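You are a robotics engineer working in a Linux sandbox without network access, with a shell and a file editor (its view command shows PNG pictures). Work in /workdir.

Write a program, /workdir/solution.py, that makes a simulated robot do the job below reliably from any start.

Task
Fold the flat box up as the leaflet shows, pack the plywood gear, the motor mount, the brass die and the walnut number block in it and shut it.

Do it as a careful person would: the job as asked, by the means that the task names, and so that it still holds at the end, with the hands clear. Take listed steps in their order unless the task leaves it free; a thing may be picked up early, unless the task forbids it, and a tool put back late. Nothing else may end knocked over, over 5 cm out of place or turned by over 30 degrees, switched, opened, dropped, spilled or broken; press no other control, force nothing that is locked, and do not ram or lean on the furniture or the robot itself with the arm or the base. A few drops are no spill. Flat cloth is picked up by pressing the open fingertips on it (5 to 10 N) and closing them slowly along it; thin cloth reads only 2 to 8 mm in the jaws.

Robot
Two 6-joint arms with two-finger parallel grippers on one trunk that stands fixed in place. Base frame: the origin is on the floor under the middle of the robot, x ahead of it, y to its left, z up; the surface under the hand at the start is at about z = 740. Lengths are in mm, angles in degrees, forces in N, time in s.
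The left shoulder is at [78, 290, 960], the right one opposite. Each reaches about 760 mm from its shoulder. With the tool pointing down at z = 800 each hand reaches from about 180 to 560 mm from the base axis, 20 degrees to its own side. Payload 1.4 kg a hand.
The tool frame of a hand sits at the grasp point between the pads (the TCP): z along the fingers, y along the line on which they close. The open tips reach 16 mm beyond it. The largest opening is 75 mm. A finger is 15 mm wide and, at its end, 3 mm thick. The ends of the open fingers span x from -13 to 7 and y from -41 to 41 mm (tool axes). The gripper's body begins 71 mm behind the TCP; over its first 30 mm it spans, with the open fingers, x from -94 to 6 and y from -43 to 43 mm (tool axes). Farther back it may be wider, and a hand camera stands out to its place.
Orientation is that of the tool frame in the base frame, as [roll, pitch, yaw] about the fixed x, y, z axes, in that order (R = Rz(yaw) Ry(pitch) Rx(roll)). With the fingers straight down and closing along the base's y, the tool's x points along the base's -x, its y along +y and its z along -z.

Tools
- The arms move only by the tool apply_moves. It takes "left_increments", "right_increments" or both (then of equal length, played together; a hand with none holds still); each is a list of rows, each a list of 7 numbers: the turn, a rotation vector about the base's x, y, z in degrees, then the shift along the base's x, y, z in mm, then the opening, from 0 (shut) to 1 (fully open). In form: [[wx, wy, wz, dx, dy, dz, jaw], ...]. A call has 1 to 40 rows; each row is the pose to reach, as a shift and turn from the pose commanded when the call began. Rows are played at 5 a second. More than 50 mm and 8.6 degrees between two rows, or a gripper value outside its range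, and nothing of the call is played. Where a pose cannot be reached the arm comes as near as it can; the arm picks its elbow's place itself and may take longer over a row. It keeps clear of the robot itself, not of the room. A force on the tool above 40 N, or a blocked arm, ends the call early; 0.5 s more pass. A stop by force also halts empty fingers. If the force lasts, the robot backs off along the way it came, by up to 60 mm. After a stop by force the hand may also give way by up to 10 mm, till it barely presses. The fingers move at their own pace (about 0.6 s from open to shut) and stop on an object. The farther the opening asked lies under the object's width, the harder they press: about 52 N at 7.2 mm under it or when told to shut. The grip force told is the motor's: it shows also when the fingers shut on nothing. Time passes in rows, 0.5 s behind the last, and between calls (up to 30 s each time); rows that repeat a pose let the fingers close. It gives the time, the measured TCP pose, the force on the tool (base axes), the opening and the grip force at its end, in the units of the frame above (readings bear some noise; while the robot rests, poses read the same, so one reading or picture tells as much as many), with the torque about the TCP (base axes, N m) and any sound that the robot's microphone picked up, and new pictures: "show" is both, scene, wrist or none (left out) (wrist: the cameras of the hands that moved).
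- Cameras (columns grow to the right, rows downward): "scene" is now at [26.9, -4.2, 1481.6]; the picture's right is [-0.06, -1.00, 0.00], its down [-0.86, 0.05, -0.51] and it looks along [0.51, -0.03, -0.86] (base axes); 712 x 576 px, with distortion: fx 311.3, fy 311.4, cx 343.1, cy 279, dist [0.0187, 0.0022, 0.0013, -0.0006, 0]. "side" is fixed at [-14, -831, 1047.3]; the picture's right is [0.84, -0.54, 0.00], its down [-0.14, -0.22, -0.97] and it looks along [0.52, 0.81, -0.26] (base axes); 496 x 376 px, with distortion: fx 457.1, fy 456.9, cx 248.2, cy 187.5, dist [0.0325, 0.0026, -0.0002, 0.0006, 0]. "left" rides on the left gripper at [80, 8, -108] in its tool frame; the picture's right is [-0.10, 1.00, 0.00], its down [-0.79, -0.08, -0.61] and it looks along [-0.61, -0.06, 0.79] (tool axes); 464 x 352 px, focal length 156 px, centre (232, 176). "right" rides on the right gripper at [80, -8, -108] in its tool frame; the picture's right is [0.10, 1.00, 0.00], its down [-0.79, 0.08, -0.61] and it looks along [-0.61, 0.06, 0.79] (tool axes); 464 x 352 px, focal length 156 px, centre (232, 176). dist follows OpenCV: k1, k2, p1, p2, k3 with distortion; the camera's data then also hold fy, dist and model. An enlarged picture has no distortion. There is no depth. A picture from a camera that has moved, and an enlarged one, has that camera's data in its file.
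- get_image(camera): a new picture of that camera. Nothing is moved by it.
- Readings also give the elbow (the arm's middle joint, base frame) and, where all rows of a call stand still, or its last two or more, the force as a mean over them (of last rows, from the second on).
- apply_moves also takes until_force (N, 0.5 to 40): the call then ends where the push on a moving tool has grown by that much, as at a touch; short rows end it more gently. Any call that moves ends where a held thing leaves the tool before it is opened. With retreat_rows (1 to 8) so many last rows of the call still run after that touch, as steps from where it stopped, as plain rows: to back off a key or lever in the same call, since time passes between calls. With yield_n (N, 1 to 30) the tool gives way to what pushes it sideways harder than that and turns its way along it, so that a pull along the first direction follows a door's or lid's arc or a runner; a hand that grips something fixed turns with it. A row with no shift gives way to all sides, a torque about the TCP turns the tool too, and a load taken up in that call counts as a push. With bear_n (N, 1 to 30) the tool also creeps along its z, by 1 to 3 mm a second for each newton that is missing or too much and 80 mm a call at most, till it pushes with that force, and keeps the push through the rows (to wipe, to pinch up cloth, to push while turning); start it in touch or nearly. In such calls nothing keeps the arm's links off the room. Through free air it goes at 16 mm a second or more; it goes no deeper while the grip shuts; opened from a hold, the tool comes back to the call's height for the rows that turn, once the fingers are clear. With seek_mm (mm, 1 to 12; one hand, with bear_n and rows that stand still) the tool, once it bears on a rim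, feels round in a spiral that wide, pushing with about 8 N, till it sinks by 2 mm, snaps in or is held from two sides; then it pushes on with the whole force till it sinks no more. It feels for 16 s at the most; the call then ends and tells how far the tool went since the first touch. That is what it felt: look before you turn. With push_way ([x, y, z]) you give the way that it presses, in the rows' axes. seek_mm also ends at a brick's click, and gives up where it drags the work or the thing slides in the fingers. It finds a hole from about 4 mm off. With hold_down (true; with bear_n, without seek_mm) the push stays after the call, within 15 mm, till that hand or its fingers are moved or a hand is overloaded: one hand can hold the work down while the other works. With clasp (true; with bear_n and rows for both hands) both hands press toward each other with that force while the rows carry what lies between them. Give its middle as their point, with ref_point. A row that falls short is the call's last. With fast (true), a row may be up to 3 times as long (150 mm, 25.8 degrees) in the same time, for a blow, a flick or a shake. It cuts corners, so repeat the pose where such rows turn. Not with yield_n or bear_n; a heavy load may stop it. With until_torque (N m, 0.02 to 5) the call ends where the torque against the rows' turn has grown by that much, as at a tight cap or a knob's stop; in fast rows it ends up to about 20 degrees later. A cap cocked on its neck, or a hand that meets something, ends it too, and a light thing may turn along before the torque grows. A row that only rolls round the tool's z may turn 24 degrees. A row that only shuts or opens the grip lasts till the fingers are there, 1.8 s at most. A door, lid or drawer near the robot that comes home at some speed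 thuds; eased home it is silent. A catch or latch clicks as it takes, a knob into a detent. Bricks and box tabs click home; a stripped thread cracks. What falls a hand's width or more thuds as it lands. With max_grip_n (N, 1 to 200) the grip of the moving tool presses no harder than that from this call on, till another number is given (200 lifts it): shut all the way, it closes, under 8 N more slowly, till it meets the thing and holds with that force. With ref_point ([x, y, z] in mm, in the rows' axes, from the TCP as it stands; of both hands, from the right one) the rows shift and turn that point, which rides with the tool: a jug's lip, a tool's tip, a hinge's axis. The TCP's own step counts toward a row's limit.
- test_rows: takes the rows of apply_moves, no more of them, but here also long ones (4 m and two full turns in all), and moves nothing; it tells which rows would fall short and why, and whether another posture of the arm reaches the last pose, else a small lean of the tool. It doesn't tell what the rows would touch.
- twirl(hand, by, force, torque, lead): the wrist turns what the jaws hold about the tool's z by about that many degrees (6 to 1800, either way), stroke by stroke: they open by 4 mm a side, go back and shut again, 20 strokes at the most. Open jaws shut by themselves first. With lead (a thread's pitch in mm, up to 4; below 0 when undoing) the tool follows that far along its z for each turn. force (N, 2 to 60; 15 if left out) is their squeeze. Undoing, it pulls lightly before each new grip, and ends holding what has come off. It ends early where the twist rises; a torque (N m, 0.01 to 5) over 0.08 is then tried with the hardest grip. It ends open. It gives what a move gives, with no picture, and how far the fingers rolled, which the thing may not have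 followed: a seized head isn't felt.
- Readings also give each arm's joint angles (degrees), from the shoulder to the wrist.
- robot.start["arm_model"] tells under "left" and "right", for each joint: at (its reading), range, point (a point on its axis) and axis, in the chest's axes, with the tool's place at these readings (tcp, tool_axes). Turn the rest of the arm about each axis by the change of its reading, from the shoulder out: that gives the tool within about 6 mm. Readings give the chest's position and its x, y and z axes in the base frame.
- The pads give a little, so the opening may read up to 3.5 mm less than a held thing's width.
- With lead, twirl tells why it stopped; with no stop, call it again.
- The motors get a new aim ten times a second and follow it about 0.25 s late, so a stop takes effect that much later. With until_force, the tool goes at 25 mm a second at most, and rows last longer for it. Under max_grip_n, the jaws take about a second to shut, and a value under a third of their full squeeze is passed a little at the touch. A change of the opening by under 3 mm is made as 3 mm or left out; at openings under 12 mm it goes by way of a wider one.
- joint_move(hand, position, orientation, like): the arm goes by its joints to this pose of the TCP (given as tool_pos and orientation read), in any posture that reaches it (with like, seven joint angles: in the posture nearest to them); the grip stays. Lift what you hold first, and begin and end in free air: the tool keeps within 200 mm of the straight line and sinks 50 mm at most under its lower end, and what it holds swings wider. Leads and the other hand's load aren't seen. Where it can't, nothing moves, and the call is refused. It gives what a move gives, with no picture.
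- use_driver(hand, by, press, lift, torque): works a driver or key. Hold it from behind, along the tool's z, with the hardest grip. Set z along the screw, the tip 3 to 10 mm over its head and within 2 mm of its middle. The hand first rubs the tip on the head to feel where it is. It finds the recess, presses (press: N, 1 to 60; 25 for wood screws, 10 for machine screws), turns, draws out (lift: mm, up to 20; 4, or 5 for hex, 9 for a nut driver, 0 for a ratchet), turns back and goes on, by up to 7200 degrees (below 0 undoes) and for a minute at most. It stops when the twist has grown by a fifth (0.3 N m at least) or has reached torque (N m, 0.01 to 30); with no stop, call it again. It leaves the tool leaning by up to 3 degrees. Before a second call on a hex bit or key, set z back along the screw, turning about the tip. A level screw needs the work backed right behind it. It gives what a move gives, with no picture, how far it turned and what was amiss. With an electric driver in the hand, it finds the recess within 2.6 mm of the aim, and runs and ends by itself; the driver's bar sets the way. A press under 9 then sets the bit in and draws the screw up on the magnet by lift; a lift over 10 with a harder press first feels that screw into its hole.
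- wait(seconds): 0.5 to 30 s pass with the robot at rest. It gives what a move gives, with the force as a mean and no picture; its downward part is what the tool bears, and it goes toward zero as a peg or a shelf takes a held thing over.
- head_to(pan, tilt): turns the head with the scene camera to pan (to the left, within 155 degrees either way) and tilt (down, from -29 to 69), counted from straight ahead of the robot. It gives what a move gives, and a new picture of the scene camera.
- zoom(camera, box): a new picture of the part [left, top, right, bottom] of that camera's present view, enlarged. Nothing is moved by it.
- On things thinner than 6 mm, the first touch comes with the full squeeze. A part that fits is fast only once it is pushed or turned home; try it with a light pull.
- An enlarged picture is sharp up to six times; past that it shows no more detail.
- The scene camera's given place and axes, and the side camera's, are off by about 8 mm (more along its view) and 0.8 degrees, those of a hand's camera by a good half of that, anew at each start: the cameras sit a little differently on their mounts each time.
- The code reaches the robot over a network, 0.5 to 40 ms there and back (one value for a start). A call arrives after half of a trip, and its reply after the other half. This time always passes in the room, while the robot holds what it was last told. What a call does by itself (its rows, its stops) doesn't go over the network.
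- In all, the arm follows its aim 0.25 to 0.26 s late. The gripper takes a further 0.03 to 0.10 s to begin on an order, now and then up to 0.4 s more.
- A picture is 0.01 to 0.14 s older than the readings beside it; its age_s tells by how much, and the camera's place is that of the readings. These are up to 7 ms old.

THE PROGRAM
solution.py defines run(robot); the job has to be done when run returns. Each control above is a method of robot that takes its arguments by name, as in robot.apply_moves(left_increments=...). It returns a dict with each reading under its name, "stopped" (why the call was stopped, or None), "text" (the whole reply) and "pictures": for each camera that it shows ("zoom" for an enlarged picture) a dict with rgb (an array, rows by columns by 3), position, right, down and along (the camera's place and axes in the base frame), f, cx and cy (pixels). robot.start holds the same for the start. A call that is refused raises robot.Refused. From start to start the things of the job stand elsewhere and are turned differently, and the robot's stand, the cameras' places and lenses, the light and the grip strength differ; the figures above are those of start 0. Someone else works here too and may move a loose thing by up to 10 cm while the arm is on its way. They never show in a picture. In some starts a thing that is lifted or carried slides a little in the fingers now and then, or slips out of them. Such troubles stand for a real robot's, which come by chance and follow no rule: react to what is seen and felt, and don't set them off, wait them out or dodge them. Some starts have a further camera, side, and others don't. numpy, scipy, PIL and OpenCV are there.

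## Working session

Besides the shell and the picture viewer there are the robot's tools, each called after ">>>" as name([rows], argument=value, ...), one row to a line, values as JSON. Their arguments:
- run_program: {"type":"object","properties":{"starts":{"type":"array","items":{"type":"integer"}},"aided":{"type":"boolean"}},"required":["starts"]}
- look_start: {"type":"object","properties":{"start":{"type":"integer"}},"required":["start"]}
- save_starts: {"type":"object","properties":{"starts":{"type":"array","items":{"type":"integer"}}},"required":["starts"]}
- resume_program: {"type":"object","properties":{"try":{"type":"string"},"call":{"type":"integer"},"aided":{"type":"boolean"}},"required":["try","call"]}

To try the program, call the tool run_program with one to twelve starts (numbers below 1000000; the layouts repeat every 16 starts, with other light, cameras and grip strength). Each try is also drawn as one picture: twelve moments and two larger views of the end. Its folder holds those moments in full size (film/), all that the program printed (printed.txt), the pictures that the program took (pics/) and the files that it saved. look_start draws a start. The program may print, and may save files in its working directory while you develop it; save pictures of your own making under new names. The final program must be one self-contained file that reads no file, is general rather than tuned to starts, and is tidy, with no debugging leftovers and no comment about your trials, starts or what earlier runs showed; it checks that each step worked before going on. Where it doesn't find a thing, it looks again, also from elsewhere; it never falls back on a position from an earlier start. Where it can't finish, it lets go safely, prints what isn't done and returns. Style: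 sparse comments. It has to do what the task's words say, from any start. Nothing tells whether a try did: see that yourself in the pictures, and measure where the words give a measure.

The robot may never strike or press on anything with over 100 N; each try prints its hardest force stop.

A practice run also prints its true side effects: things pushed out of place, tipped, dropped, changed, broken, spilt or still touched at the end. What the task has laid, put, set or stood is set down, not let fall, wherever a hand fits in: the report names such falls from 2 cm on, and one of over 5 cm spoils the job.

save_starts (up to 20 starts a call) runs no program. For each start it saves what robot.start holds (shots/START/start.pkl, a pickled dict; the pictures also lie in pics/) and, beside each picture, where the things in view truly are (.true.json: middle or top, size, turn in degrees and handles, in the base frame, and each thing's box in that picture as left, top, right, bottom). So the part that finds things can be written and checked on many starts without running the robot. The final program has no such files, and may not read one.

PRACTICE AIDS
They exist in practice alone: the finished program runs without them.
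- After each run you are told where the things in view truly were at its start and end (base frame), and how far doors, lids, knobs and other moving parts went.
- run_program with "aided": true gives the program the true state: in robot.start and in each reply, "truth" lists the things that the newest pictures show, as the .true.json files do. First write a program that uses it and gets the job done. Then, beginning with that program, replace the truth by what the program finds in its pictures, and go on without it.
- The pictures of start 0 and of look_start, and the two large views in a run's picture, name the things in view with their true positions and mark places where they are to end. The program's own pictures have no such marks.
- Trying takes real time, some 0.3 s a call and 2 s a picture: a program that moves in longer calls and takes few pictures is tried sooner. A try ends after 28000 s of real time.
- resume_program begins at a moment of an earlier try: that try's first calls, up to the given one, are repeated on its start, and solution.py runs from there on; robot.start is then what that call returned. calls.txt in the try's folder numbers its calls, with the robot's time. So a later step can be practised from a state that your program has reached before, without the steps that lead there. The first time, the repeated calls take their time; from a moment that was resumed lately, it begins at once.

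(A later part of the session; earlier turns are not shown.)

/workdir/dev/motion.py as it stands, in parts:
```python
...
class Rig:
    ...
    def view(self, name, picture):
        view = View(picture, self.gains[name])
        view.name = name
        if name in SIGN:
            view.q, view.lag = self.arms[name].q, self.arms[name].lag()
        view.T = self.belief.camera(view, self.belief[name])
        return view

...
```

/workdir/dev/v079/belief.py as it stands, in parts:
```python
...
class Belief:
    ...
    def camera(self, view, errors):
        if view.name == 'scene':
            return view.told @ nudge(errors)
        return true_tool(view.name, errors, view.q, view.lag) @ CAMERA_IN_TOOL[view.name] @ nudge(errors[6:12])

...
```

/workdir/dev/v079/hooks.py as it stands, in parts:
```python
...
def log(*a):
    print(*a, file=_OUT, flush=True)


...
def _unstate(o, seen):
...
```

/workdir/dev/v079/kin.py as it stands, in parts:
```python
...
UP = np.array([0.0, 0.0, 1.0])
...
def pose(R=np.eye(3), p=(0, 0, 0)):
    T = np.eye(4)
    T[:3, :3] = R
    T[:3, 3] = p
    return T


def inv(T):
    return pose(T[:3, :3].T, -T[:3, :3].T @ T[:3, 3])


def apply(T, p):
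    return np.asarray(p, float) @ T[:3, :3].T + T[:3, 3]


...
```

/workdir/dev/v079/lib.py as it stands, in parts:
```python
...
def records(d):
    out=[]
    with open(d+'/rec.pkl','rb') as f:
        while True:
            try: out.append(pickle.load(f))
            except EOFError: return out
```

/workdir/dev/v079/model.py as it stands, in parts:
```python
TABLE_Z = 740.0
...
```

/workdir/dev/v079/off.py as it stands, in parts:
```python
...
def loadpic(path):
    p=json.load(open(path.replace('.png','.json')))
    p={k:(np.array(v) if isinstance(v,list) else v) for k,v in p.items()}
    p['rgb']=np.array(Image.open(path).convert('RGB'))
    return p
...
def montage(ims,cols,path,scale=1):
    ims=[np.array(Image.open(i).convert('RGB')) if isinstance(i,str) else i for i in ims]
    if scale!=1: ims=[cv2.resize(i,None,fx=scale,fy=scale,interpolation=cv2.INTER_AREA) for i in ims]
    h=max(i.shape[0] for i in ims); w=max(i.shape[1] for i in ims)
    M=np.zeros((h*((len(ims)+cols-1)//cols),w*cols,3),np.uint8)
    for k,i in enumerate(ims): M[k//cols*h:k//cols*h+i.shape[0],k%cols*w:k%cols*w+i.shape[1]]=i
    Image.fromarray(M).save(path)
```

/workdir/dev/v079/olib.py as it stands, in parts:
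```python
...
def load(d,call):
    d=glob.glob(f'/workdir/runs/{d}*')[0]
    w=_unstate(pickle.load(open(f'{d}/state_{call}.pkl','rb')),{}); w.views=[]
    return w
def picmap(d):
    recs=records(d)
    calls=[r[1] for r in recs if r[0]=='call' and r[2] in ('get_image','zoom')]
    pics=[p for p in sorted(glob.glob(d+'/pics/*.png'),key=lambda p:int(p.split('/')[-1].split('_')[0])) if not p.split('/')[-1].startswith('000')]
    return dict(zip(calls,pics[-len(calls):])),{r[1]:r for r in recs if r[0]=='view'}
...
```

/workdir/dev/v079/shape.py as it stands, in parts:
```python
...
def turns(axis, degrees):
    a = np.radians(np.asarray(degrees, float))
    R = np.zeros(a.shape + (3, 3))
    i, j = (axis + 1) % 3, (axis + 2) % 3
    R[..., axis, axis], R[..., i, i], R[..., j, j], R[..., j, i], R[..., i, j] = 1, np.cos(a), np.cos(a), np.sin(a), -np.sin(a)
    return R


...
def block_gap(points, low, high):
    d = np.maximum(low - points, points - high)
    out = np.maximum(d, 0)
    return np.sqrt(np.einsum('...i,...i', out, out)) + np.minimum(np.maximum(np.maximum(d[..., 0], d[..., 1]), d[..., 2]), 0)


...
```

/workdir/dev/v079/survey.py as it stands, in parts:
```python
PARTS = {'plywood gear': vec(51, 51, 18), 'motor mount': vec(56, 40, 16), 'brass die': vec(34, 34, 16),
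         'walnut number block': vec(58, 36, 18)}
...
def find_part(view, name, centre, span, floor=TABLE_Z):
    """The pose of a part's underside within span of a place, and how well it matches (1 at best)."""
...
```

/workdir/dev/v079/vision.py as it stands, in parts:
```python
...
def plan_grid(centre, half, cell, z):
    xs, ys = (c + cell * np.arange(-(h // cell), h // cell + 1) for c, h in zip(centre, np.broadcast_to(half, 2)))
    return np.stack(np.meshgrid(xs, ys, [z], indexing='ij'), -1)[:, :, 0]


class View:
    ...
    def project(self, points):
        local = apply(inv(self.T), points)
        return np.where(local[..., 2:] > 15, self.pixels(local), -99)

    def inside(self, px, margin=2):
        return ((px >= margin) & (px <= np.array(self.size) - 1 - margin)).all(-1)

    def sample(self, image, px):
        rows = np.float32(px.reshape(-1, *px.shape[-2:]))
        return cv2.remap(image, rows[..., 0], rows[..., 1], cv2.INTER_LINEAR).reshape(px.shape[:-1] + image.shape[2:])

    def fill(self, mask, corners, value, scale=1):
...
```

```bash
cd /workdir/dev; cat survey.py; cat olib.py; cat t5.py; ls /workdir/runs/086_start83/pics | tail -70 | grep png | tr '\n' ' '
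```

```text
PARTS = {'plywood gear': vec(51, 51, 18), 'motor mount': vec(56, 40, 16), 'brass die': vec(34, 34, 16),
         'walnut number block': vec(58, 36, 18)}
ROUND = 'plywood gear', 'brass die'
# Ranges of tint and hue.
PART_COLOURS = {'plywood gear': (0.3, 0.8, -0.045, 0.035), 'motor mount': (-0.18, 0.25, -0.05, 0.06),
                'brass die': (0.5, 1.6, 0.04, 0.2), 'walnut number block': (0.35, 1.1, -0.17, -0.045)}
LEAFLET, LEAFLET_SLOPE = vec(420, 335), 63


def find_table(views):
    """The table's top as a block, with x pointing away from the robot, and the walls at its other edges.
    An edge that is out of view is taken to leave room for the arms at rest."""
    grid = plan_grid((450, 0), 1100, 5, TABLE_Z)
    px = views[-1].project(grid)
    table, inside = views[-1].sample(np.max([view.table for view in views], 0), px) > 0.5, views[-1].inside(px)
    labels = ndimage.label(ndimage.binary_opening(table, iterations=2))[0]
    table = (labels > 0) & (np.bincount(labels.ravel())[labels] > 200)
    rim = table & ~ndimage.binary_erosion(table)
    points, clear = grid[rim], ndimage.binary_erosion(inside, iterations=3)[rim]
    ways = turns(2, np.arange(0, 360, 0.5))[:, :, 0]
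    reach = points @ ways.T
    ends = np.quantile(reach, 0.995, 0)
    support = (np.abs(reach[clear] - ends + 3) < 6).sum(0)
    sides = support.reshape(4, -1).sum(0).argmax() + 180 * np.arange(4)
    sides = np.roll(sides, 2 - ends[sides].argmin())
    T = pose(rz(sides[0] / 2), (0, 0, TABLE_Z))
    walls = {'wall %d' % k: (pose(rz(i / 2), ways[i] * max(ends[i], 560 * (support[i] < 20))), vec(0, -2000, 0), vec(500, 2000, 2500))
             for k, i in enumerate(sides) if k != 2}
    return (T, np.r_[-ends[sides[2:]], -500], np.r_[ends[sides[:2]], 500]), walls


def find_leaflet(views, table):
    """The leaflet leans away from the robot. Gives it as a block, and the share of its outline that shows."""
    view = views[-1]
    blue = np.max([v.table for v in views], 0)
    bright = np.median(view.light[view.table > 0.5]) * 1.2
    paper = np.max([between(v.tint, -0.05, 0.3, 0.06) * (v.light > bright) for v in views], 0) * (1 - blue)
    half = LEAFLET[0] / 2
    rim = np.array([(x, 0, 0, -1) for x in np.linspace(-half, half, 22)[1:-1]]
                   + [(s * half, y, s, 0) for s in (-1, 1) for y in np.arange(10, 160, 20)])

    def scores(places, heading, off):
        R = rz(heading - 90) @ rx(LEAFLET_SLOPE)
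        inner, outer = (view.project(places[..., None, :] + (rim[:, :2] + k * rim[:, 2:]) @ R[:, :2].T) for k in (-off, off))
        return (view.sample(paper, inner) * (0.1 + view.sample(blue, outer)) - view.sample(blue, inner)).mean(-1)

    best = 0, np.degrees(np.arctan2(table[0][1, 0], table[0][0, 0])), 600, -100
    for span, cell, turn in ((500, 12, 25), (15, 3, 5)):
        grid, middle, best = plan_grid(best[2:], span, cell, TABLE_Z).reshape(-1, 3), best[1], (-np.inf,)
        for heading in middle + np.linspace(-turn, turn, 11):
            score = scores(grid, heading, cell + 3)
            best = max(best, (score.max(), heading, *grid[score.argmax(), :2]))
    T = pose(rz(best[1] - 90) @ rx(LEAFLET_SLOPE), (*best[2:], TABLE_Z))
    return (T, vec(-half, 0, -150), vec(half, LEAFLET[1], 0)), best[0]


def find_things(view, table, known, height=28):
    """Low blocks round the small, coloured things on the table, apart from the outlines that are known."""
    mask = np.zeros(view.size[::-1], np.uint8)
    for corners in known:
        view.fill(mask, corners, 1)
    grid = plan_grid((450, 0), 900, 3, TABLE_Z)
    px = view.project(grid)
    coloured = ((np.abs(view.tint) > 0.25) | (view.hue > 0.1)) * (1 - view.table)
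    foot, top = (ndimage.binary_fill_holes(view.sample(coloured, view.project(grid + z * UP)) > 0.5) for z in (0, height - 4))
    foot &= (block_gap(apply(inv(table[0]), grid), *table[1:]) < -10) & ~ndimage.binary_dilation(view.sample(mask, px), iterations=5)
    labels = ndimage.label(ndimage.binary_opening(foot & top, iterations=3))[0]
    things = []
    for number, window in enumerate(ndimage.find_objects(labels), 1):
        centre, size, turn = cv2.minAreaRect(np.float32(grid[window][labels[window] == number][:, :2]))
        if max(size) < 190:
            half = vec(*size, 0) / 2 + (3, 3, 0)
            things.append((pose(rz(turn), (*centre, TABLE_Z)), -half, half + height * UP))
    return things


def top_of(block):
    T, low, high = block
    return apply(T, [(x, y, high[2]) for x, y in (low[:2], (high[0], low[1]), high[:2], (low[0], high[1]))])


def is_gone(view, block):
    """Whether the bare table shows where something lay."""
    T, low, high = block
    points = plan_grid((0, 0), 0.6 * high[:2], 3, high[2] / 2).reshape(-1, 3)
    return view.sample(view.table, view.project(apply(T, points))).mean() > 0.6


def part_face(name, points):
    """How much of its colour a part's top face has at these points of its own plane."""
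    x, y = np.abs(points[..., 0]), np.abs(points[..., 1])
    radius, half = np.hypot(x, y), PARTS[name] / 2
    if name == 'plywood gear':
        depth = np.minimum(22.4 + 3.2 * np.clip(2 * np.cos(16 * np.arctan2(y, x)), -1, 1) - radius, radius - 4)
    elif name == 'brass die':
        depth = half[0] - radius
    else:
        depth = np.minimum(half[0] - x, half[1] - y)
        depth = np.minimum(depth, radius - 11 if name == 'motor mount' else np.maximum(np.maximum(x - 20, y - 5), 0.2))
    return np.clip(depth / 2 + 0.5, 0, 1)


def find_part(view, name, centre, span, floor=TABLE_Z):
    """The pose of a part's underside within span of a place, and how well it matches (1 at best)."""
    size, colours = PARTS[name], PART_COLOURS[name]
    like = between(view.tint, *colours[:2], 0.1) * between(view.hue, *colours[2:], 0.025)
    best = 0, 0, *centre[:2]
    step = {'plywood gear': 4.5, 'brass die': 180}.get(name, 12)
    yaws, lean = np.arange(0, 22 if name == 'plywood gear' else 180, step), np.zeros(2)
    for span, cell in ((span, 2), (6, 1)):
        patch = plan_grid((0, 0), np.hypot(*size[:2]) / 2 + 3, cell, 0)
        grid = plan_grid(best[2:], span + patch.max(), cell, floor + size[2])
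        px = view.project(grid)
        light = view.sample(view.light, px) + 1
        image = view.sample(like, px) * light / cv2.dilate(cv2.blur(light, (5, 5)), np.ones((24 // cell,) * 2, np.uint8))
        best = (-np.inf,)
        for yaw in yaws:
            top, *sides = (part_face(name, (patch - np.r_[k * lean, 0]) @ rz(yaw)) for k in (0, 0.3, 0.6, 0.9))
            template = np.float32(np.maximum(top, 0.4 * np.max(sides, 0)))
            score = cv2.matchTemplate(image, template, cv2.TM_CCOEFF_NORMED)
            score *= np.clip(cv2.matchTemplate(image, template, cv2.TM_CCORR) / template.sum() / 0.4, 0, 1)
            i, j = np.unravel_index(score.argmax(), score.shape)
            best = max(best, (score[i, j], yaw, *grid[i + len(patch) // 2, j + len(patch) // 2, :2]))
        ray = view.T[:3, 3] - (*best[2:], floor + size[2])
        yaws, lean = best[1] + np.linspace(-0.7, 0.7, 9) * step, ray[:2] / (ray[2] + size[2]) * size[2]
    return pose(rz(best[1]), (*best[2:], floor)), best[0]
from lib import *
import os
os.chdir('/tmp')
exec(open('/workdir/dev/hooks.py').read()); exec(open('/workdir/dev/dev.py').read())
def load(d,call):
    d=glob.glob(f'/workdir/runs/{d}*')[0]
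    w=_unstate(pickle.load(open(f'{d}/state_{call}.pkl','rb')),{}); w.views=[]
    return w
def picmap(d):
    recs=records(d)
    calls=[r[1] for r in recs if r[0]=='call' and r[2] in ('get_image','zoom')]
    pics=[p for p in sorted(glob.glob(d+'/pics/*.png'),key=lambda p:int(p.split('/')[-1].split('_')[0])) if not p.split('/')[-1].startswith('000')]
    return dict(zip(calls,pics[-len(calls):])),{r[1]:r for r in recs if r[0]=='view'}
def getview(w,maps,call):
    r=maps[1][call]; v=View(loadpic(maps[0][call]),w.gains[r[2]]); v.name,v.q,v.lag,v.call=r[2],r[3],r[4],call
    v.T=w.belief.camera(v,w.belief[v.name]); v.truth=r[5:7]
    return v
def shots(d,state,calls,k=1.5,path='/tmp/a.png',cols=3):
    w=load(d,state); maps=picmap(glob.glob(f'/workdir/runs/{d}*')[0]); ims=[]
    for c in calls:
        v=getview(w,maps,c); im=overlay(v,w.belief.panels(),k=k*464/v.size[0],found=False); cv2.putText(im,str(c),(4,18),0,0.6,(255,255,0),2); ims.append(im)
    montage(ims,min(cols,len(ims)),path)
from olib import *
import sys
def pics(d,calls,cols=3,w=520):
    d=glob.glob(f'/workdir/runs/{d}*')[0]; m=picmap(d)[0]; ims=[]
    for c in calls:
        c=min([k for k in m if k>=c]); im=np.array(Image.open(m[c]).convert('RGB')); im=cv2.resize(im,(w,int(w*0.78)),interpolation=cv2.INTER_AREA if im.shape[1]>w else cv2.INTER_CUBIC)
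        im=np.clip(im*(125/im.mean()),0,255).astype(np.uint8); cv2.putText(im,str(c),(4,18),0,0.6,(255,255,0),2); ims.append(im)
    montage(ims,min(cols,len(ims)),'/tmp/a.png')
if __name__=='__main__': pics(sys.argv[1],list(map(int,sys.argv[2:])))
549_left.png 552_right.png 557_right.png 558_zoom.png 559_scene.png 561_right.png 568_right.png 569_zoom.png 570_scene.png 575_scene.png 576_zoom.png 577_zoom.png 579_right.png 580_scene.png 581_zoom.png 582_zoom.png 585_scene.png 586_zoom.png 587_zoom.png 589_right.png 590_scene.png 591_zoom.png 592_zoom.png 595_scene.png 596_zoom.png 597_zoom.png 599_right.png 600_scene.png 601_zoom.png 602_zoom.png 605_scene.png 606_zoom.png 607_zoom.png 609_right.png 612_scene.png 
```

```bash
cd /workdir/dev; export OMP_NUM_THREADS=1 OPENBLAS_NUM_THREADS=1; python3 t5.py 086_start83 535 541 542 545 555 565 && cp /tmp/a.png /tmp/b.png; grep -n "spot" /workdir/runs/086_start90/log.txt | head -5; python3 t5.py 086_start90 1 94 109
```

```text
17:      spot 94 right mount [-217. -574.] e-884,-511,-18 tilt 0
18:      spot 96 right mount [-198. -549.] e-865,-486,-16 tilt 0
21:      spot 99 right mount [-227. -579.] e-894,-516,-16 tilt 0
27:      spot 108 right mount no 
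28:      spot 109 scene mount [-198. -545.] e-865,-482,-16 tilt 0
```

View /tmp/b.png

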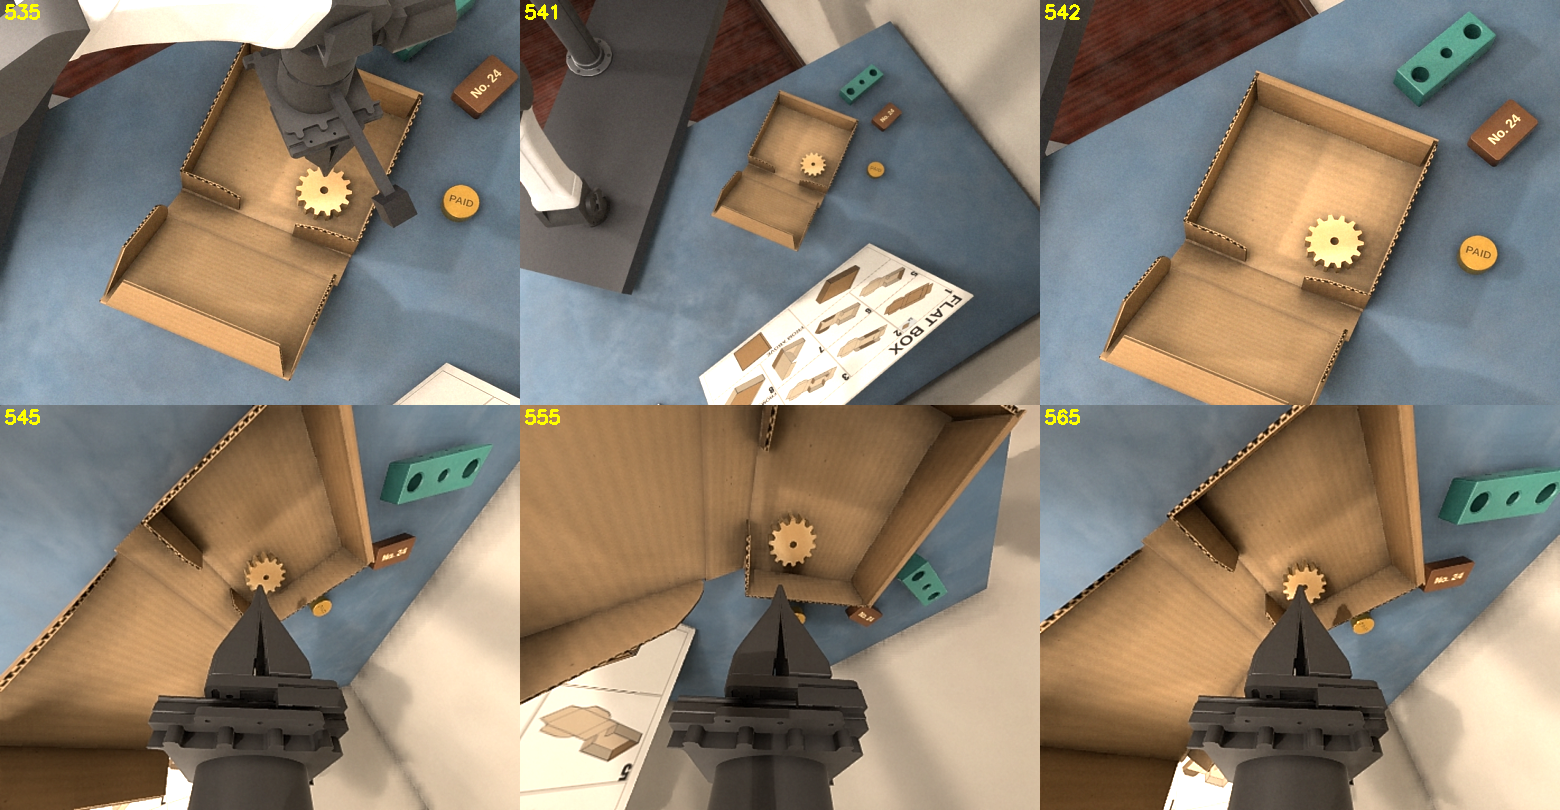

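View /tmp/a.png

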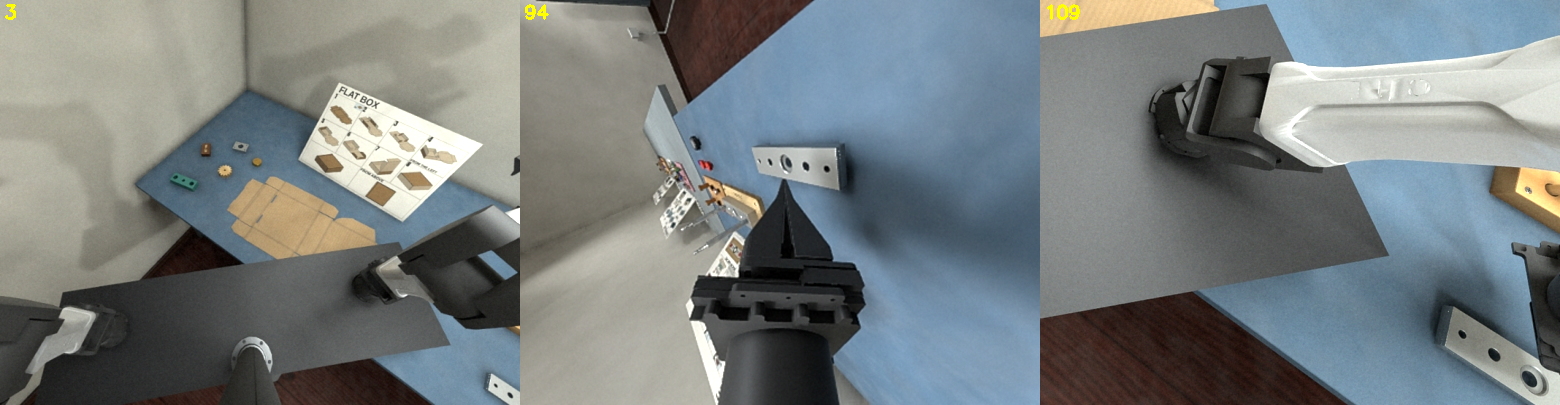

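```bash
cd /workdir/dev; export OMP_NUM_THREADS=1 OPENBLAS_NUM_THREADS=1; cat lib.py; cat hooks.py | sed -n 1,108p
```

```text
import sys; sys.path.insert(0,'/workdir/dev')
from off import *
for _f in open('/workdir/dev/modules.txt').read().split():
    exec(compile(open(f'/workdir/dev/{_f}.py').read(),_f+'.py','exec'))
np.set_printoptions(precision=2,suppress=True,linewidth=200)
def overlay(view,poses,k=2,gain=1.4,found=True):
    im=cv2.resize(np.clip(view.rgb*gain,0,255).astype(np.uint8),None,fx=k,fy=k,interpolation=cv2.INTER_CUBIC)
    for n,T in poses.items():
        c=outline(n,CARD/2)
        for a,b in zip(c,np.roll(c,-1,0)):
            X=apply(inv(view.T)@T,np.linspace(a,b,8)); X=X[X[:,2]>20]
            if len(X)>1: cv2.polylines(im,[np.int32(((view.pixels(X)+.5)*k-.5)*16)],False,(255,0,0),1,cv2.LINE_AA,4)
    if found:
      for n,(rim,nor,seen) in getattr(view,'found',{}).items():
        for s in seen: cv2.circle(im,tuple(np.int32(((s+.5)*k-.5)*16)),24,(0,255,0),-1,cv2.LINE_AA,4)
    return im
def rundir(run,start=''):
    return sorted(glob.glob(f'/workdir/runs/{int(run):03d}_start{start}*'))[0]
def records(d):
    out=[]
    with open(d+'/rec.pkl','rb') as f:
        while True:
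            try: out.append(pickle.load(f))
            except EOFError: return out


import pickle, os, time, sys, traceback
from PIL import Image
np.set_printoptions(precision=1, suppress=True, linewidth=200)
_OUT = open('log.txt', 'w')
_T0 = time.time()
SHORT = {'right side': 'side+', 'left side': 'side-', 'right front ear': 'front_ear+', 'left front ear': 'front_ear-',
         'right back ear': 'back_ear+', 'left back ear': 'back_ear-', 'front wall': 'front', 'wall top': 'top',
         'inner wall': 'inner', 'back wall': 'back', 'lid': 'lid', 'lid flap': 'flap', 'right lid wing': 'wing+',
         'left lid wing': 'wing-'}
brief = lambda n: n.replace('front_ear', 'fe').replace('back_ear', 'be').replace('side', 's').replace('wing', 'w')


def log(*a):
    print(*a, file=_OUT, flush=True)


class Spy:
    def __init__(self, robot, calls=0):
        self._r, self.start, self.Refused, self.calls, self.t = robot, robot.start, robot.Refused, calls, 0
        self.truth, self.age, self.before = {}, {}, None
        self.take(robot.start)

    def take(self, r):
        self.t = r.get('t') or self.t
        self.fresh = {t['name']: t for t in r.get('truth', [])}
        self.truth.update(self.fresh)
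        self.age.update(dict.fromkeys(self.fresh, self.calls))
        for l in r['text'].split('\n'):
            if not l.startswith(('t:', 'left_', 'right_', 'chest', 'head', 'taken', 'stops so', 'truth')) and 'joints allow' not in l and 'times;' not in l and 'left the tool' not in l:
                log('      >>', self.calls, re.sub(r'out of reach, approached as far as the arm can|\(the readings.*|\(1 is at the shoulder\)', '', l)[:200])

    def __getattr__(self, name):
        def call(**k):
            self.calls += 1
            r = getattr(self._r, name)(**k)
            record('call', self.calls, name, k, {a: b for a, b in r.items() if a not in ('pictures', 'truth')}, self.before)
            self.take(r)
            return r
        return call

    def angles(self):
        return {SHORT[n[9:]]: t['now'] for n, t in self.truth.items() if n[9:] in SHORT}

    def box(self):
        b = self.truth.get('flat box')
        return vec(*b['centre'][:2], b['yaw'] - 90) if b else None


def _state(o):
    if type(o).__name__ == 'View':
        return None
    if type(o).__name__ in globals() and hasattr(o, '__dict__') and type(o).__module__ == Spy.__module__:
        return ('obj', type(o).__name__, id(o), {k: _state(v) for k, v in o.__dict__.items() if k not in ('robot', 'reply', 'views') and not callable(v)})
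    if type(o) is dict:
        return {k: _state(v) for k, v in o.items()}
    return o


def _unstate(o, seen):
    if isinstance(o, tuple) and len(o) == 4 and isinstance(o[0], str) and o[0] == 'obj':
        if o[2] not in seen:
            seen[o[2]] = object.__new__(globals()[o[1]])
            seen[o[2]].__dict__.update({k: _unstate(v, seen) for k, v in o[3].items()})
        return seen[o[2]]
    if type(o) is dict:
        return {k: _unstate(v, seen) for k, v in o.items()}
    return o


def save(rig):
    pickle.dump(_state(rig), open(f'state_{rig.robot.calls}.pkl', 'wb'))


def restore(robot):
    import base64, zlib
    rigs = [(_unstate(pickle.loads(zlib.decompress(base64.b64decode(s))), {}), c) for c, s in SAVES]
    rig, SAVED_CALL = min(rigs, key=lambda r: sum(np.abs(a.q - np.delete(robot.start[s + '_joint angles'], 2)).sum() for s, a in r[0].arms.items()))
    rig.robot, rig.reply, rig.views = Spy(robot, SAVED_CALL), robot.start, []
    rig.wide = rig.picture('scene')
    return rig


_SHOTS = [0]


def snap(rig, tag, point=(0, 0, 30), half=170, cams=('side', 'scene')):
    """Development close-ups of a point given in the box's frame."""
    X = apply(rig.belief.box(), point)
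    for cam in cams:
        try:
            if cam in SIGN:
                p = rig.robot.get_image(camera=cam)['pictures'][cam]
            else:
                if cam not in rig.robot.start['pictures']:
                    rig.robot.start['pictures'][cam] = rig.robot.get_image(camera=cam)['pictures'][cam]
                v = View(rig.robot.start['pictures'][cam])
                c = v.project(X); h = half * v.f[0] / apply(inv(v.T), X)[2]; k = v.size[1] / v.size[0]
                box = [max(0, c[0] - h), max(0, c[1] - h * k), min(v.size[0], c[0] + h), min(v.size[1], c[1] + h * k)]
                p = rig.robot.zoom(camera=cam, box=[int(b) for b in box])['pictures']['zoom']
        except rig.robot.Refused:
            continue
        im = cv2.resize(p['rgb'], (464, 360), interpolation=cv2.INTER_AREA)
        im = np.clip(im * (125.0 / im.mean()), 0, 255).astype(np.uint8)
        cv2.putText(im, tag, (4, 18), 0, 0.6, (255, 255, 0), 2)
        _SHOTS[0] += 1
        Image.fromarray(im).save(f'snap_{_SHOTS[0]:03d}.jpg', quality=90)
```

```bash
cd /workdir/dev; export OMP_NUM_THREADS=1 OPENBLAS_NUM_THREADS=1; cat > mkset.py <<'E'
from olib import *
out=[]
for d in sorted(glob.glob('/workdir/runs/079_*')+glob.glob('/workdir/runs/086_*')):
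    recs=records(d); maps=picmap(d)
    states=sorted(int(p.split('_')[-1][:-4]) for p in glob.glob(d+'/state_*.pkl'))
    cache={}
    for c,r in maps[1].items():
        if c not in maps[0]: continue
        s=min([x for x in states if x>=c] or [states[-1]])
        if s not in cache: cache={s:_unstate(pickle.load(open(f'{d}/state_{s}.pkl','rb')),{})}
        w=cache[s]
        p=json.load(open(maps[0][c][:-4]+'.json'))
        class V: pass
        v=V(); v.name,v.q,v.lag=r[2],r[3],r[4]
        pic=loadpic(maps[0][c]); axes=np.array([pic['right'],pic['down'],pic['along']],float).T
        v.told=pose(Rotation.from_matrix(axes).as_matrix(),pic['position'])
        T=w.belief.camera(v,w.belief[v.name])
        out.append(dict(run=d.split('/')[-1],call=c,cam=r[2],zoom='zoom' in maps[0][c],path=maps[0][c],T=T,gains=w.gains[r[2]],angles=r[5],box=r[6],things=r[7],table=w.room.table,off=None))
    w=_unstate(pickle.load(open(f'{d}/state_{states[0]}.pkl','rb')),{})
    first=[o for o in out if o['run']==d.split('/')[-1]]
    b=[o['box'] for o in first if o['call']<=states[0]][-1]
    for o in first: o['off']=w.belief['box'][:2]-b[:2]
    print(d,len(out),flush=True)
pickle.dump(out,open('/tmp/set.pkl','wb'))
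print(out[100]['things'])
E
grep -n "import\|def " off.py; time python3 mkset.py | tail -3
```

```text
1:import json,pickle,glob,time,os
2:import numpy as np, cv2
3:from PIL import Image
4:def start(i): return pickle.load(open(f'/workdir/shots/{i}/start.pkl','rb'))
5:def truth(i):
10:def loadpic(path):
15:def proj(p,X):
24:def rect(p,X):
27:def montage(ims,cols,path,scale=1):Traceback (most recent call last):
  File "/workdir/dev/mkset.py", line 10, in <module>
    if s not in cache: cache={s:_unstate(pickle.load(open(f'{d}/state_{s}.pkl','rb')),{})}
                                ^^^^^^^^
NameError: name '_unstate' is not defined

real	0m0.454s
user	0m0.406s
sys	0m0.048s
```

```bash
cd /workdir/dev; export OMP_NUM_THREADS=1 OPENBLAS_NUM_THREADS=1; sed -i 's/^from olib import \*/from olib import *\nfrom olib import _unstate/' mkset.py; time python3 mkset.py | tail -3 | cut -c1-900
```

```text
/workdir/runs/086_start94 5371
/workdir/runs/086_start95 5584
{'flat box': {'name': 'flat box', 'centre': [395.0, -75.0, 741.0], 'size': [173.0, 163.0, 3.0], 'yaw': 156.0, 'tilt': 0, 'foot_top_z': [740.0, 743.0]}, 'plywood gear': {'name': 'plywood gear', 'centre': [547.0, -126.0, 749.0], 'size': [51.0, 50.0, 18.0], 'yaw': -124.0, 'tilt': 0, 'foot_top_z': [740.0, 758.0]}, 'motor mount': {'name': 'motor mount', 'centre': [303.0, -614.0, 748.0], 'size': [56.0, 40.0, 16.0], 'yaw': -18.0, 'tilt': 0, 'foot_top_z': [740.0, 756.0]}, 'brass die': {'name': 'brass die', 'centre': [614.0, 110.0, 748.0], 'size': [34.0, 34.0, 16.0], 'yaw': -97.0, 'tilt': 0, 'foot_top_z': [740.0, 756.0]}, 'walnut number block': {'name': 'walnut number block', 'centre': [248.0, -37.0, 749.0], 'size': [58.0, 36.0, 18.0], 'yaw': 155.0, 'tilt': 0, 'foot_top_z': [740.0, 758.0]}}
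real	1m7.728s
user	0m57.161s
sys	0m9.445s
```

```bash
cd /workdir/dev; export OMP_NUM_THREADS=1 OPENBLAS_NUM_THREADS=1; cat > ds.py <<'E'
from olib import *
S=pickle.load(open('/tmp/set.pkl','rb'))
def vw(o):
    v=View(loadpic(o['path']),o['gains']); v.T=o['T']; v.name=o['cam']; return v
def where(o,name):
    t=o['things'][name]; return np.r_[np.array(t['centre'][:2])+o['off'],t['foot_top_z'][0]]
def kind(o): return 'zoom' if o['zoom'] else 'wide' if o['cam']=='scene' else 'hand'
E
cat > g1.py <<'E'
from ds import *
rng=np.random.default_rng(0); name='plywood gear'
A=[o for o in S if name in o['things'] and o['things'][name]['foot_top_z'][0]>742 and o['things'][name]['foot_top_z'][0]<745 and o['angles'].get('back',0)<60]
print(len(A),Counter(kind(o) for o in A))
ims=[]
for i in rng.permutation(len(A))[:48]:
    o=A[i]; v=vw(o); p=where(o,name); T,m=find_part(v,name,p,25)
    g=plan_grid(p[:2],45,0.6,p[2]+18); im=v.sample(v.rgb,v.project(g)); im=np.clip(im*140/im.mean(),0,255).astype(np.uint8)
    cv2.putText(im,'%s %.2f %.0f'%(kind(o)[0],m,np.linalg.norm((T[:3,3]-p)[:2])),(2,12),0,0.45,(255,255,255),1); ims.append(im)
montage(ims,10,'/tmp/a.png')
E
python3 g1.py
```

```text
352 Counter({'hand': 216, 'wide': 110, 'zoom': 26})/workdir/dev/g1.py:8: RuntimeWarning: invalid value encountered in divide
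  g=plan_grid(p[:2],45,0.6,p[2]+18); im=v.sample(v.rgb,v.project(g)); im=np.clip(im*140/im.mean(),0,255).astype(np.uint8)
/workdir/dev/g1.py:8: RuntimeWarning: invalid value encountered in cast
  g=plan_grid(p[:2],45,0.6,p[2]+18); im=v.sample(v.rgb,v.project(g)); im=np.clip(im*140/im.mean(),0,255).astype(np.uint8)
```

View /tmp/a.png

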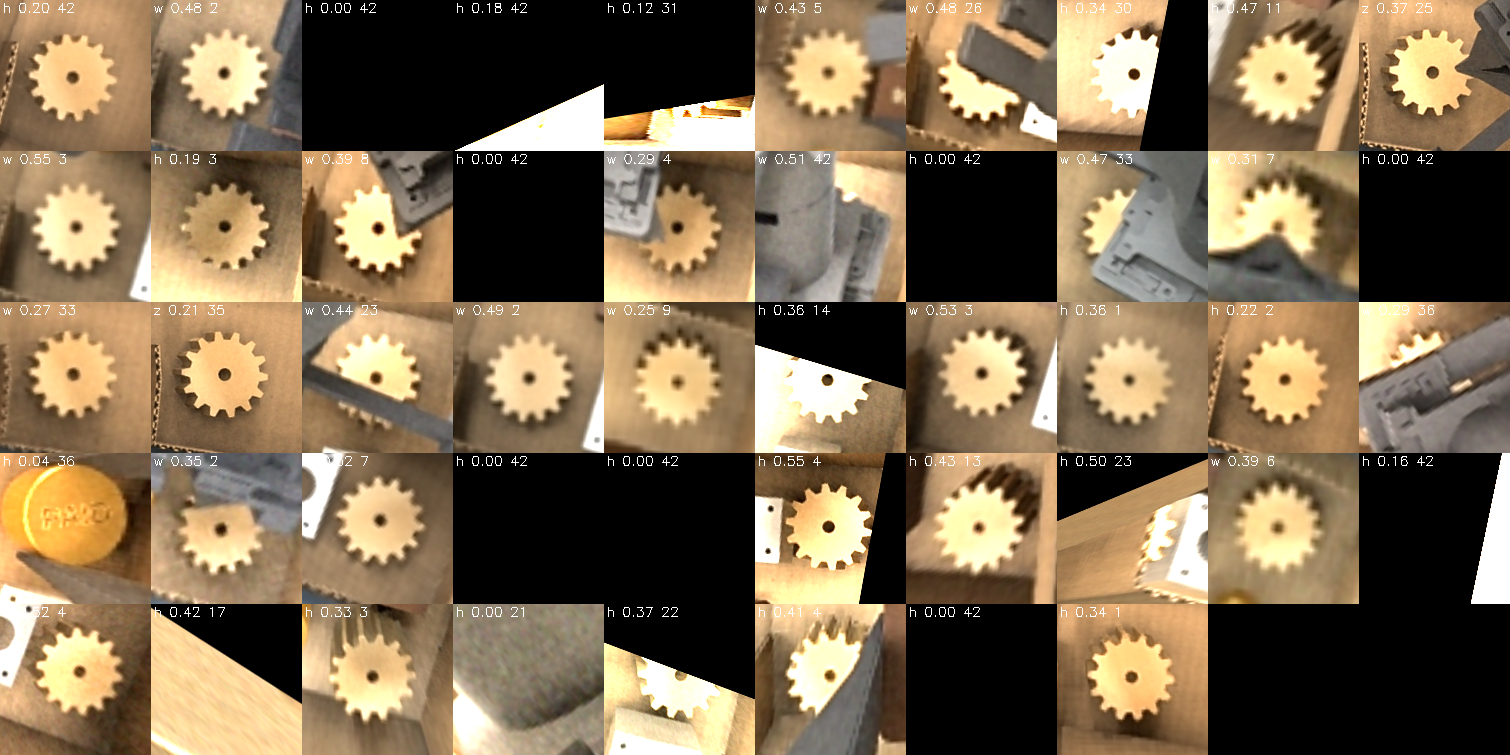

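```bash
cd /workdir/dev; export OMP_NUM_THREADS=1 OPENBLAS_NUM_THREADS=1; cat > g2.py <<'E'
from ds import *
rng=np.random.default_rng(0); name='plywood gear'
A=[o for o in S if name in o['things'] and o['zoom'] and o['things'][name]['foot_top_z'][0]<741]
for i in rng.permutation(len(A))[:14]:
    o=A[i]; v=vw(o); p=where(o,name); T,m=find_part(v,name,p,15)
    if m<0.8: continue
    res=[]
    for r in (20,21,22,23,24,25,26):
        ring=T[:3,3]+18*UP+turns(2,np.arange(0,360,2))[:,:,0]*r
        x=v.sample(v.warm,v.project(ring)[None])[0]; F=np.abs(np.fft.rfft(x))/90
        res.append((int(F[8:].argmax()+8),int(F[8:].max()),int(x.mean())))
    print(o['run'],round(float(m),2),res)
E
python3 g2.py
```

```text
086_start92 0.9 [(14, 4, 55), (14, 10, 48), (14, 17, 40), (14, 22, 32), (14, 24, 24), (14, 21, 15), (14, 15, 4)]
086_start106 0.89 [(14, 4, 53), (14, 10, 46), (14, 16, 38), (14, 20, 30), (14, 21, 22), (14, 18, 13), (14, 13, 3)]
086_start106 0.9 [(14, 4, 58), (14, 11, 51), (14, 19, 42), (14, 25, 33), (14, 27, 26), (14, 24, 17), (14, 16, 6)]
079_start66 0.87 [(14, 4, 61), (14, 14, 52), (14, 27, 40), (14, 34, 31), (14, 36, 23), (14, 32, 13), (14, 20, 0)]
086_start90 0.87 [(14, 3, 55), (14, 8, 50), (14, 13, 43), (14, 16, 37), (14, 17, 30), (14, 15, 22), (14, 11, 14)]
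079_start73 0.89 [(14, 4, 56), (14, 11, 49), (14, 18, 41), (14, 22, 34), (14, 23, 27), (14, 19, 18), (14, 12, 7)]
```

```bash
cd /workdir/dev; export OMP_NUM_THREADS=1 OPENBLAS_NUM_THREADS=1; cat > g3.py <<'E'
from ds import *
def find_teeth(view, centre, span, floor, sigma=3.5, eps=0.015, wid=2.3):
    cell = 1.5
    grid, patch = plan_grid(centre[:2], span + 28, cell, floor + 18), plan_grid((0, 0), 28, cell, 0) @ (1, 1j, 0)
    light = np.log(view.sample(view.light, view.project(grid)) + 8)
    fine = np.clip(light - cv2.GaussianBlur(light, (0, 0), sigma / cell), -0.2, 0.2)
    ring = np.exp(-((np.abs(patch) - 23.7) / wid) ** 2)
    summed = lambda image, weights: cv2.matchTemplate(image, np.float32(weights / ring.sum()), cv2.TM_CCORR)
    score = np.hypot(*(summed(fine, ring * wave(14 * np.angle(patch))) for wave in (np.cos, np.sin))) / np.sqrt(summed(fine ** 2, ring).clip(0) + eps ** 2)*1.414
    i, j = np.unravel_index(score.argmax(), score.shape)
    return grid[i + len(patch) // 2, j + len(patch) // 2, :2], score[i, j]
if __name__=='__main__':
  rng=np.random.default_rng(0); name='plywood gear'
  A=[o for o in S if name in o['things'] and o['things'][name]['foot_top_z'][0]>742 and o['things'][name]['foot_top_z'][0]<745 and o['angles'].get('back',0)<60]
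  ims=[]
  for i in rng.permutation(len(A))[:100]:
    o=A[i]; v=vw(o); p=where(o,name)
    if not v.inside(v.project(p+18*UP),8): continue
    xy,m=find_teeth(v,p,250,TABLE_Z+1.5)
    g=plan_grid(p[:2],45,0.6,p[2]+18); im=v.sample(v.rgb,v.project(g)); im=np.clip(im*120/(im.mean()+1),0,255).astype(np.uint8)
    cv2.putText(im,'%s %.2f %.0f'%(kind(o)[0],m,np.linalg.norm(xy-p[:2])),(2,12),0,0.45,(0,0,255),1); ims.append(im)
  montage(ims[:60],10,'/tmp/a.png')
E
time python3 g3.py
```

```text
real	0m5.742s
user	0m5.556s
sys	0m0.229s
```

View /tmp/a.png

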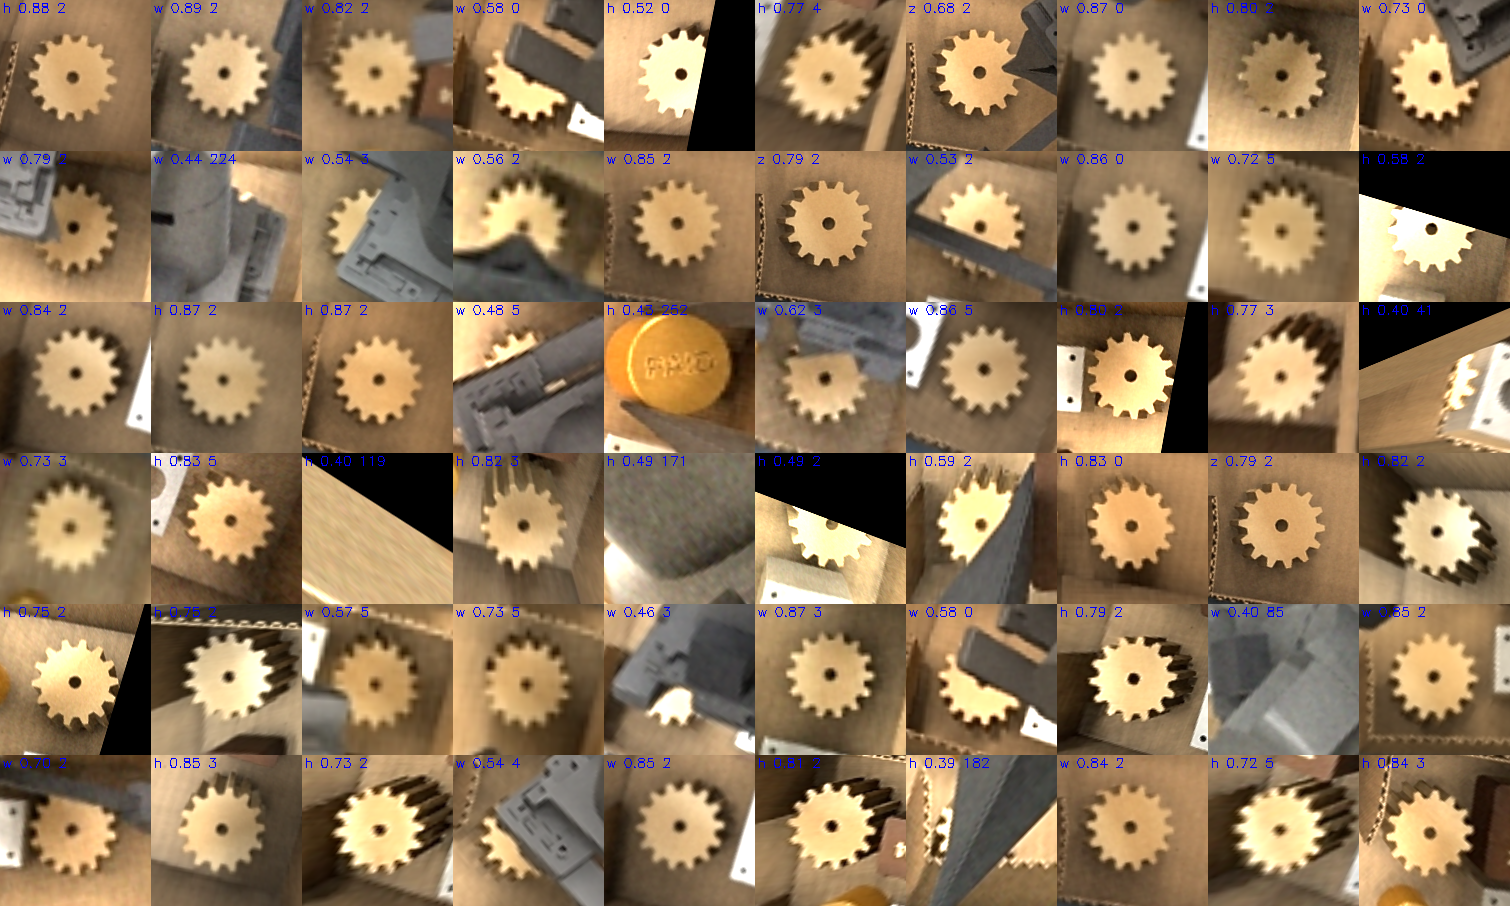

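```bash
cd /workdir/dev; export OMP_NUM_THREADS=1 OPENBLAS_NUM_THREADS=1; cat > g4.py <<'E'
from ds import *
from g3 import find_teeth
import sys
rng=np.random.default_rng(0)
half=int(sys.argv[1])
W=[o for o in S if kind(o)=='wide']; Z=[o for o in S if kind(o)=='zoom']; H=[o for o in S if kind(o)=='hand']
early=[o for o in W if o['call']<48]
pick=[early[i] for i in rng.permutation(len(early))[:70]]+[W[i] for i in rng.permutation(len(W))[:70]]+[Z[i] for i in rng.permutation(len(Z))[:60]]+[H[i] for i in rng.permutation(len(H))[:100]]
res=[]
for o in pick[half::2]:
    v=vw(o)
    for name in PARTS:
        f=(lambda v,c,s,fl=TABLE_Z: find_teeth(v,c,s,fl)) if name=='plywood gear' else (lambda v,c,s,fl=TABLE_Z: (lambda r:(r[0][:2,3],r[1]))(find_part(v,name,c,s,fl)))
        known=[x for x in S if x['run']==o['run'] and name in x['things']]
        near=min(known,key=lambda x:abs(x['call']-o['call'])); p=where(near,name)
        true=None
        if name in o['things'] and p[2]<745:
            xy,m=f(v,p,14,p[2]); true=(m,np.linalg.norm(xy-p[:2]),p[2]>742)
        pic=loadpic(o['path']); mask=np.zeros(v.size[::-1],np.uint8)
        for z in (0,18): v.fill(mask,p+z*UP+turns(2,np.arange(0,360,20))[:,:,0]*40,1)
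        pic['rgb']=cv2.inpaint(np.ascontiguousarray(pic['rgb']),mask,3,cv2.INPAINT_TELEA) if mask.any() else pic['rgb']
        u=View(pic,o['gains']); u.T=v.T
        c,s=((450,0),750) if kind(o)=='wide' else (v.T[:3,3]+v.T[:3,2]*(740-v.T[2,3])/min(v.T[2,2],-0.5),220)
        xy,m=f(u,np.array(c),s)
        res.append((o['run'],o['call'],kind(o),name,true,(m,xy,-block_gap(apply(inv(o['table'][0]),np.r_[xy,740]),*o['table'][1:]))))
pickle.dump(res,open(f'/tmp/res{half}.pkl','wb'))
E
cat > g5.py <<'E'
import pickle,numpy as np
R=pickle.load(open('/tmp/res0.pkl','rb'))+pickle.load(open('/tmp/res1.pkl','rb'))
for name in dict.fromkeys(r[3] for r in R):
    for k in ('wide','zoom','hand'):
        rs=[r for r in R if r[3]==name and r[2]==k]
        for inbox in (False,True):
            t=np.array([r[4][0] for r in rs if r[4] and r[4][2]==inbox])
            if len(t): print(name,k,'box' if inbox else 'table',len(t),'true',np.quantile(t,[.1,.25,.5,.75,.9]).round(2))
        f=sorted(rs,key=lambda r:-r[5][0])
        print('      false',[(r[0][-3:],r[1],round(float(r[5][0]),2),tuple(int(a) for a in r[5][1])) for r in f[:5]],np.median([r[5][0] for r in f]).round(2))
E
time (python3 g4.py 0 & python3 g4.py 1; wait); python3 g5.py
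```

```text
real	3m52.973s
user	4m50.939s
sys	0m40.428s
Traceback (most recent call last):
  File "/workdir/dev/g5.py", line 2, in <module>
    R=pickle.load(open('/tmp/res0.pkl','rb'))+pickle.load(open('/tmp/res1.pkl','rb'))
                  ~~~~^^^^^^^^^^^^^^^^^^^^^^
FileNotFoundError: [Errno 2] No such file or directory: '/tmp/res0.pkl'
```

```bash
cd /workdir/dev; ls -la /tmp/res*; free -m; cat > g5.py <<'E'
import pickle,numpy as np,glob
R=sum((pickle.load(open(f,'rb')) for f in glob.glob('/tmp/res?.pkl')),[])
for name in dict.fromkeys(r[3] for r in R):
    for k in ('wide','zoom','hand'):
        rs=[r for r in R if r[3]==name and r[2]==k]
        for inbox in (False,True):
            t=np.array([r[4][0] for r in rs if r[4] and r[4][2]==inbox])
            if len(t): print(name,k,'box' if inbox else 'table',len(t),'true',np.quantile(t,[.1,.25,.5,.75,.9]).round(2))
        f=sorted(rs,key=lambda r:-r[5][0])
        print('      false',[(r[0][-3:],r[1],round(float(r[5][0]),2),tuple(int(a) for a in r[5][1])) for r in f[:4]],np.median([r[5][0] for r in f]).round(2))
E
python3 g5.py
```

```text
-rw-r--r-- 1 agent agent 83228 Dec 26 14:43 /tmp/res1.pkl
               total        used        free      shared  buff/cache   available
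Mem:            3984         329        3617          13         265        3655
Swap:              0           0           0
plywood gear wide table 64 true [0.6  0.81 0.87 0.88 0.89]
plywood gear wide box 5 true [0.47 0.76 0.77 0.83 0.84]
      false [('t72', 100, 0.54, (-235, 456)), ('t67', 501, 0.53, (267, 345)), ('t68', 654, 0.52, (364, 165)), ('t72', 47, 0.52, (-241, 466))] 0.48
plywood gear zoom table 28 true [0.   0.   0.03 0.63 0.83]
plywood gear zoom box 1 true [0.79 0.79 0.79 0.79 0.79]
      false [('t67', 83, 0.47, (319, -119)), ('t91', 193, 0.47, (644, -94)), ('t66', 220, 0.47, (219, 0)), ('t92', 208, 0.46, (371, -86))] 0.41
plywood gear hand table 45 true [0.   0.16 0.34 0.59 0.84]
plywood gear hand box 5 true [0.   0.   0.27 0.32 0.62]
      false [('t72', 71, 0.49, (400, -79)), ('106', 193, 0.48, (257, -363)), ('t89', 11, 0.48, (189, -12)), ('t73', 239, 0.47, (397, -426))] 0.42
motor mount wide table 67 true [0.71 0.93 0.97 0.97 0.98]
motor mount wide box 3 true [0.53 0.64 0.81 0.89 0.94]
      false [('t95', 45, 0.85, (-175, -632)), ('t95', 3, 0.83, (-175, -632)), ('t90', 46, 0.83, (-210, -563)), ('t90', 24, 0.83, (-210, -563))] 0.67
motor mount zoom table 30 true [0.   0.   0.04 0.89 0.97]
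      false [('t68', 551, 0.72, (471, -419)), ('t67', 446, 0.7, (474, -371)), ('t71', 26, 0.67, (239, -20)), ('106', 364, 0.66, (274, 116))] 0.62
motor mount hand table 45 true [0.   0.23 0.52 0.86 0.91]
motor mount hand box 5 true [0.   0.   0.02 0.29 0.69]
      false [('106', 193, 0.74, (108, -369)), ('t77', 196, 0.73, (589, -236)), ('t77', 235, 0.72, (621, -208)), ('t87', 210, 0.7, (390, 109))] 0.61
brass die wide table 65 true [0.92 0.94 0.97 0.98 0.98]
brass die wide box 5 true [0.   0.01 0.09 0.91 0.95]
      false [('t95', 3, 0.5, (-33, -756)), ('t95', 45, 0.5, (-33, -756)), ('t85', 180, 0.42, (-88, -724)), ('t70', 459, 0.38, (-45, -689))] 0.03
brass die zoom table 29 true [0.   0.   0.   0.97 0.98]
brass die zoom box 1 true [0.04 0.04 0.04 0.04 0.04]
      false [('t72', 125, 0.06, (310, -28)), ('t95', 412, 0.06, (310, -113)), ('t95', 390, 0.02, (455, -148)), ('t70', 510, 0.02, (289, -61))] 0.0
brass die hand table 45 true [0.   0.   0.76 0.91 0.95]
brass die hand box 5 true [0.   0.   0.   0.   0.28]
      false [('t77', 235, 0.46, (612, -68)), ('t76', 570, 0.29, (431, -121)), ('t71', 468, 0.29, (427, -260)), ('t72', 71, 0.24, (138, 94))] 0.0
walnut number block wide table 66 true [0.46 0.84 0.9  0.91 0.91]
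walnut number block wide box 4 true [0.27 0.54 0.8  0.91 0.91]
      false [('t71', 46, 0.81, (-274, -40)), ('t71', 3, 0.81, (-274, -39)), ('t71', 115, 0.79, (-275, -40)), ('t76', 255, 0.71, (-244, -268))] 0.52
walnut number block zoom table 29 true [0.   0.   0.   0.16 0.91]
walnut number block zoom box 1 true [0.07 0.07 0.07 0.07 0.07]
      false [('t75', 25, 0.47, (221, -244)), ('t75', 530, 0.21, (234, -196)), ('t94', 400, 0.12, (290, 95)), ('t70', 510, 0.11, (219, 97))] 0.01
walnut number block hand table 45 true [0.   0.   0.29 0.69 0.75]
walnut number block hand box 5 true [0.   0.   0.   0.   0.39]
      false [('t68', 34, 0.33, (114, -126)), ('t68', 254, 0.32, (791, -364)), ('t71', 506, 0.3, (200, -121)), ('t68', 36, 0.22, (146, -75))] 0.03
```

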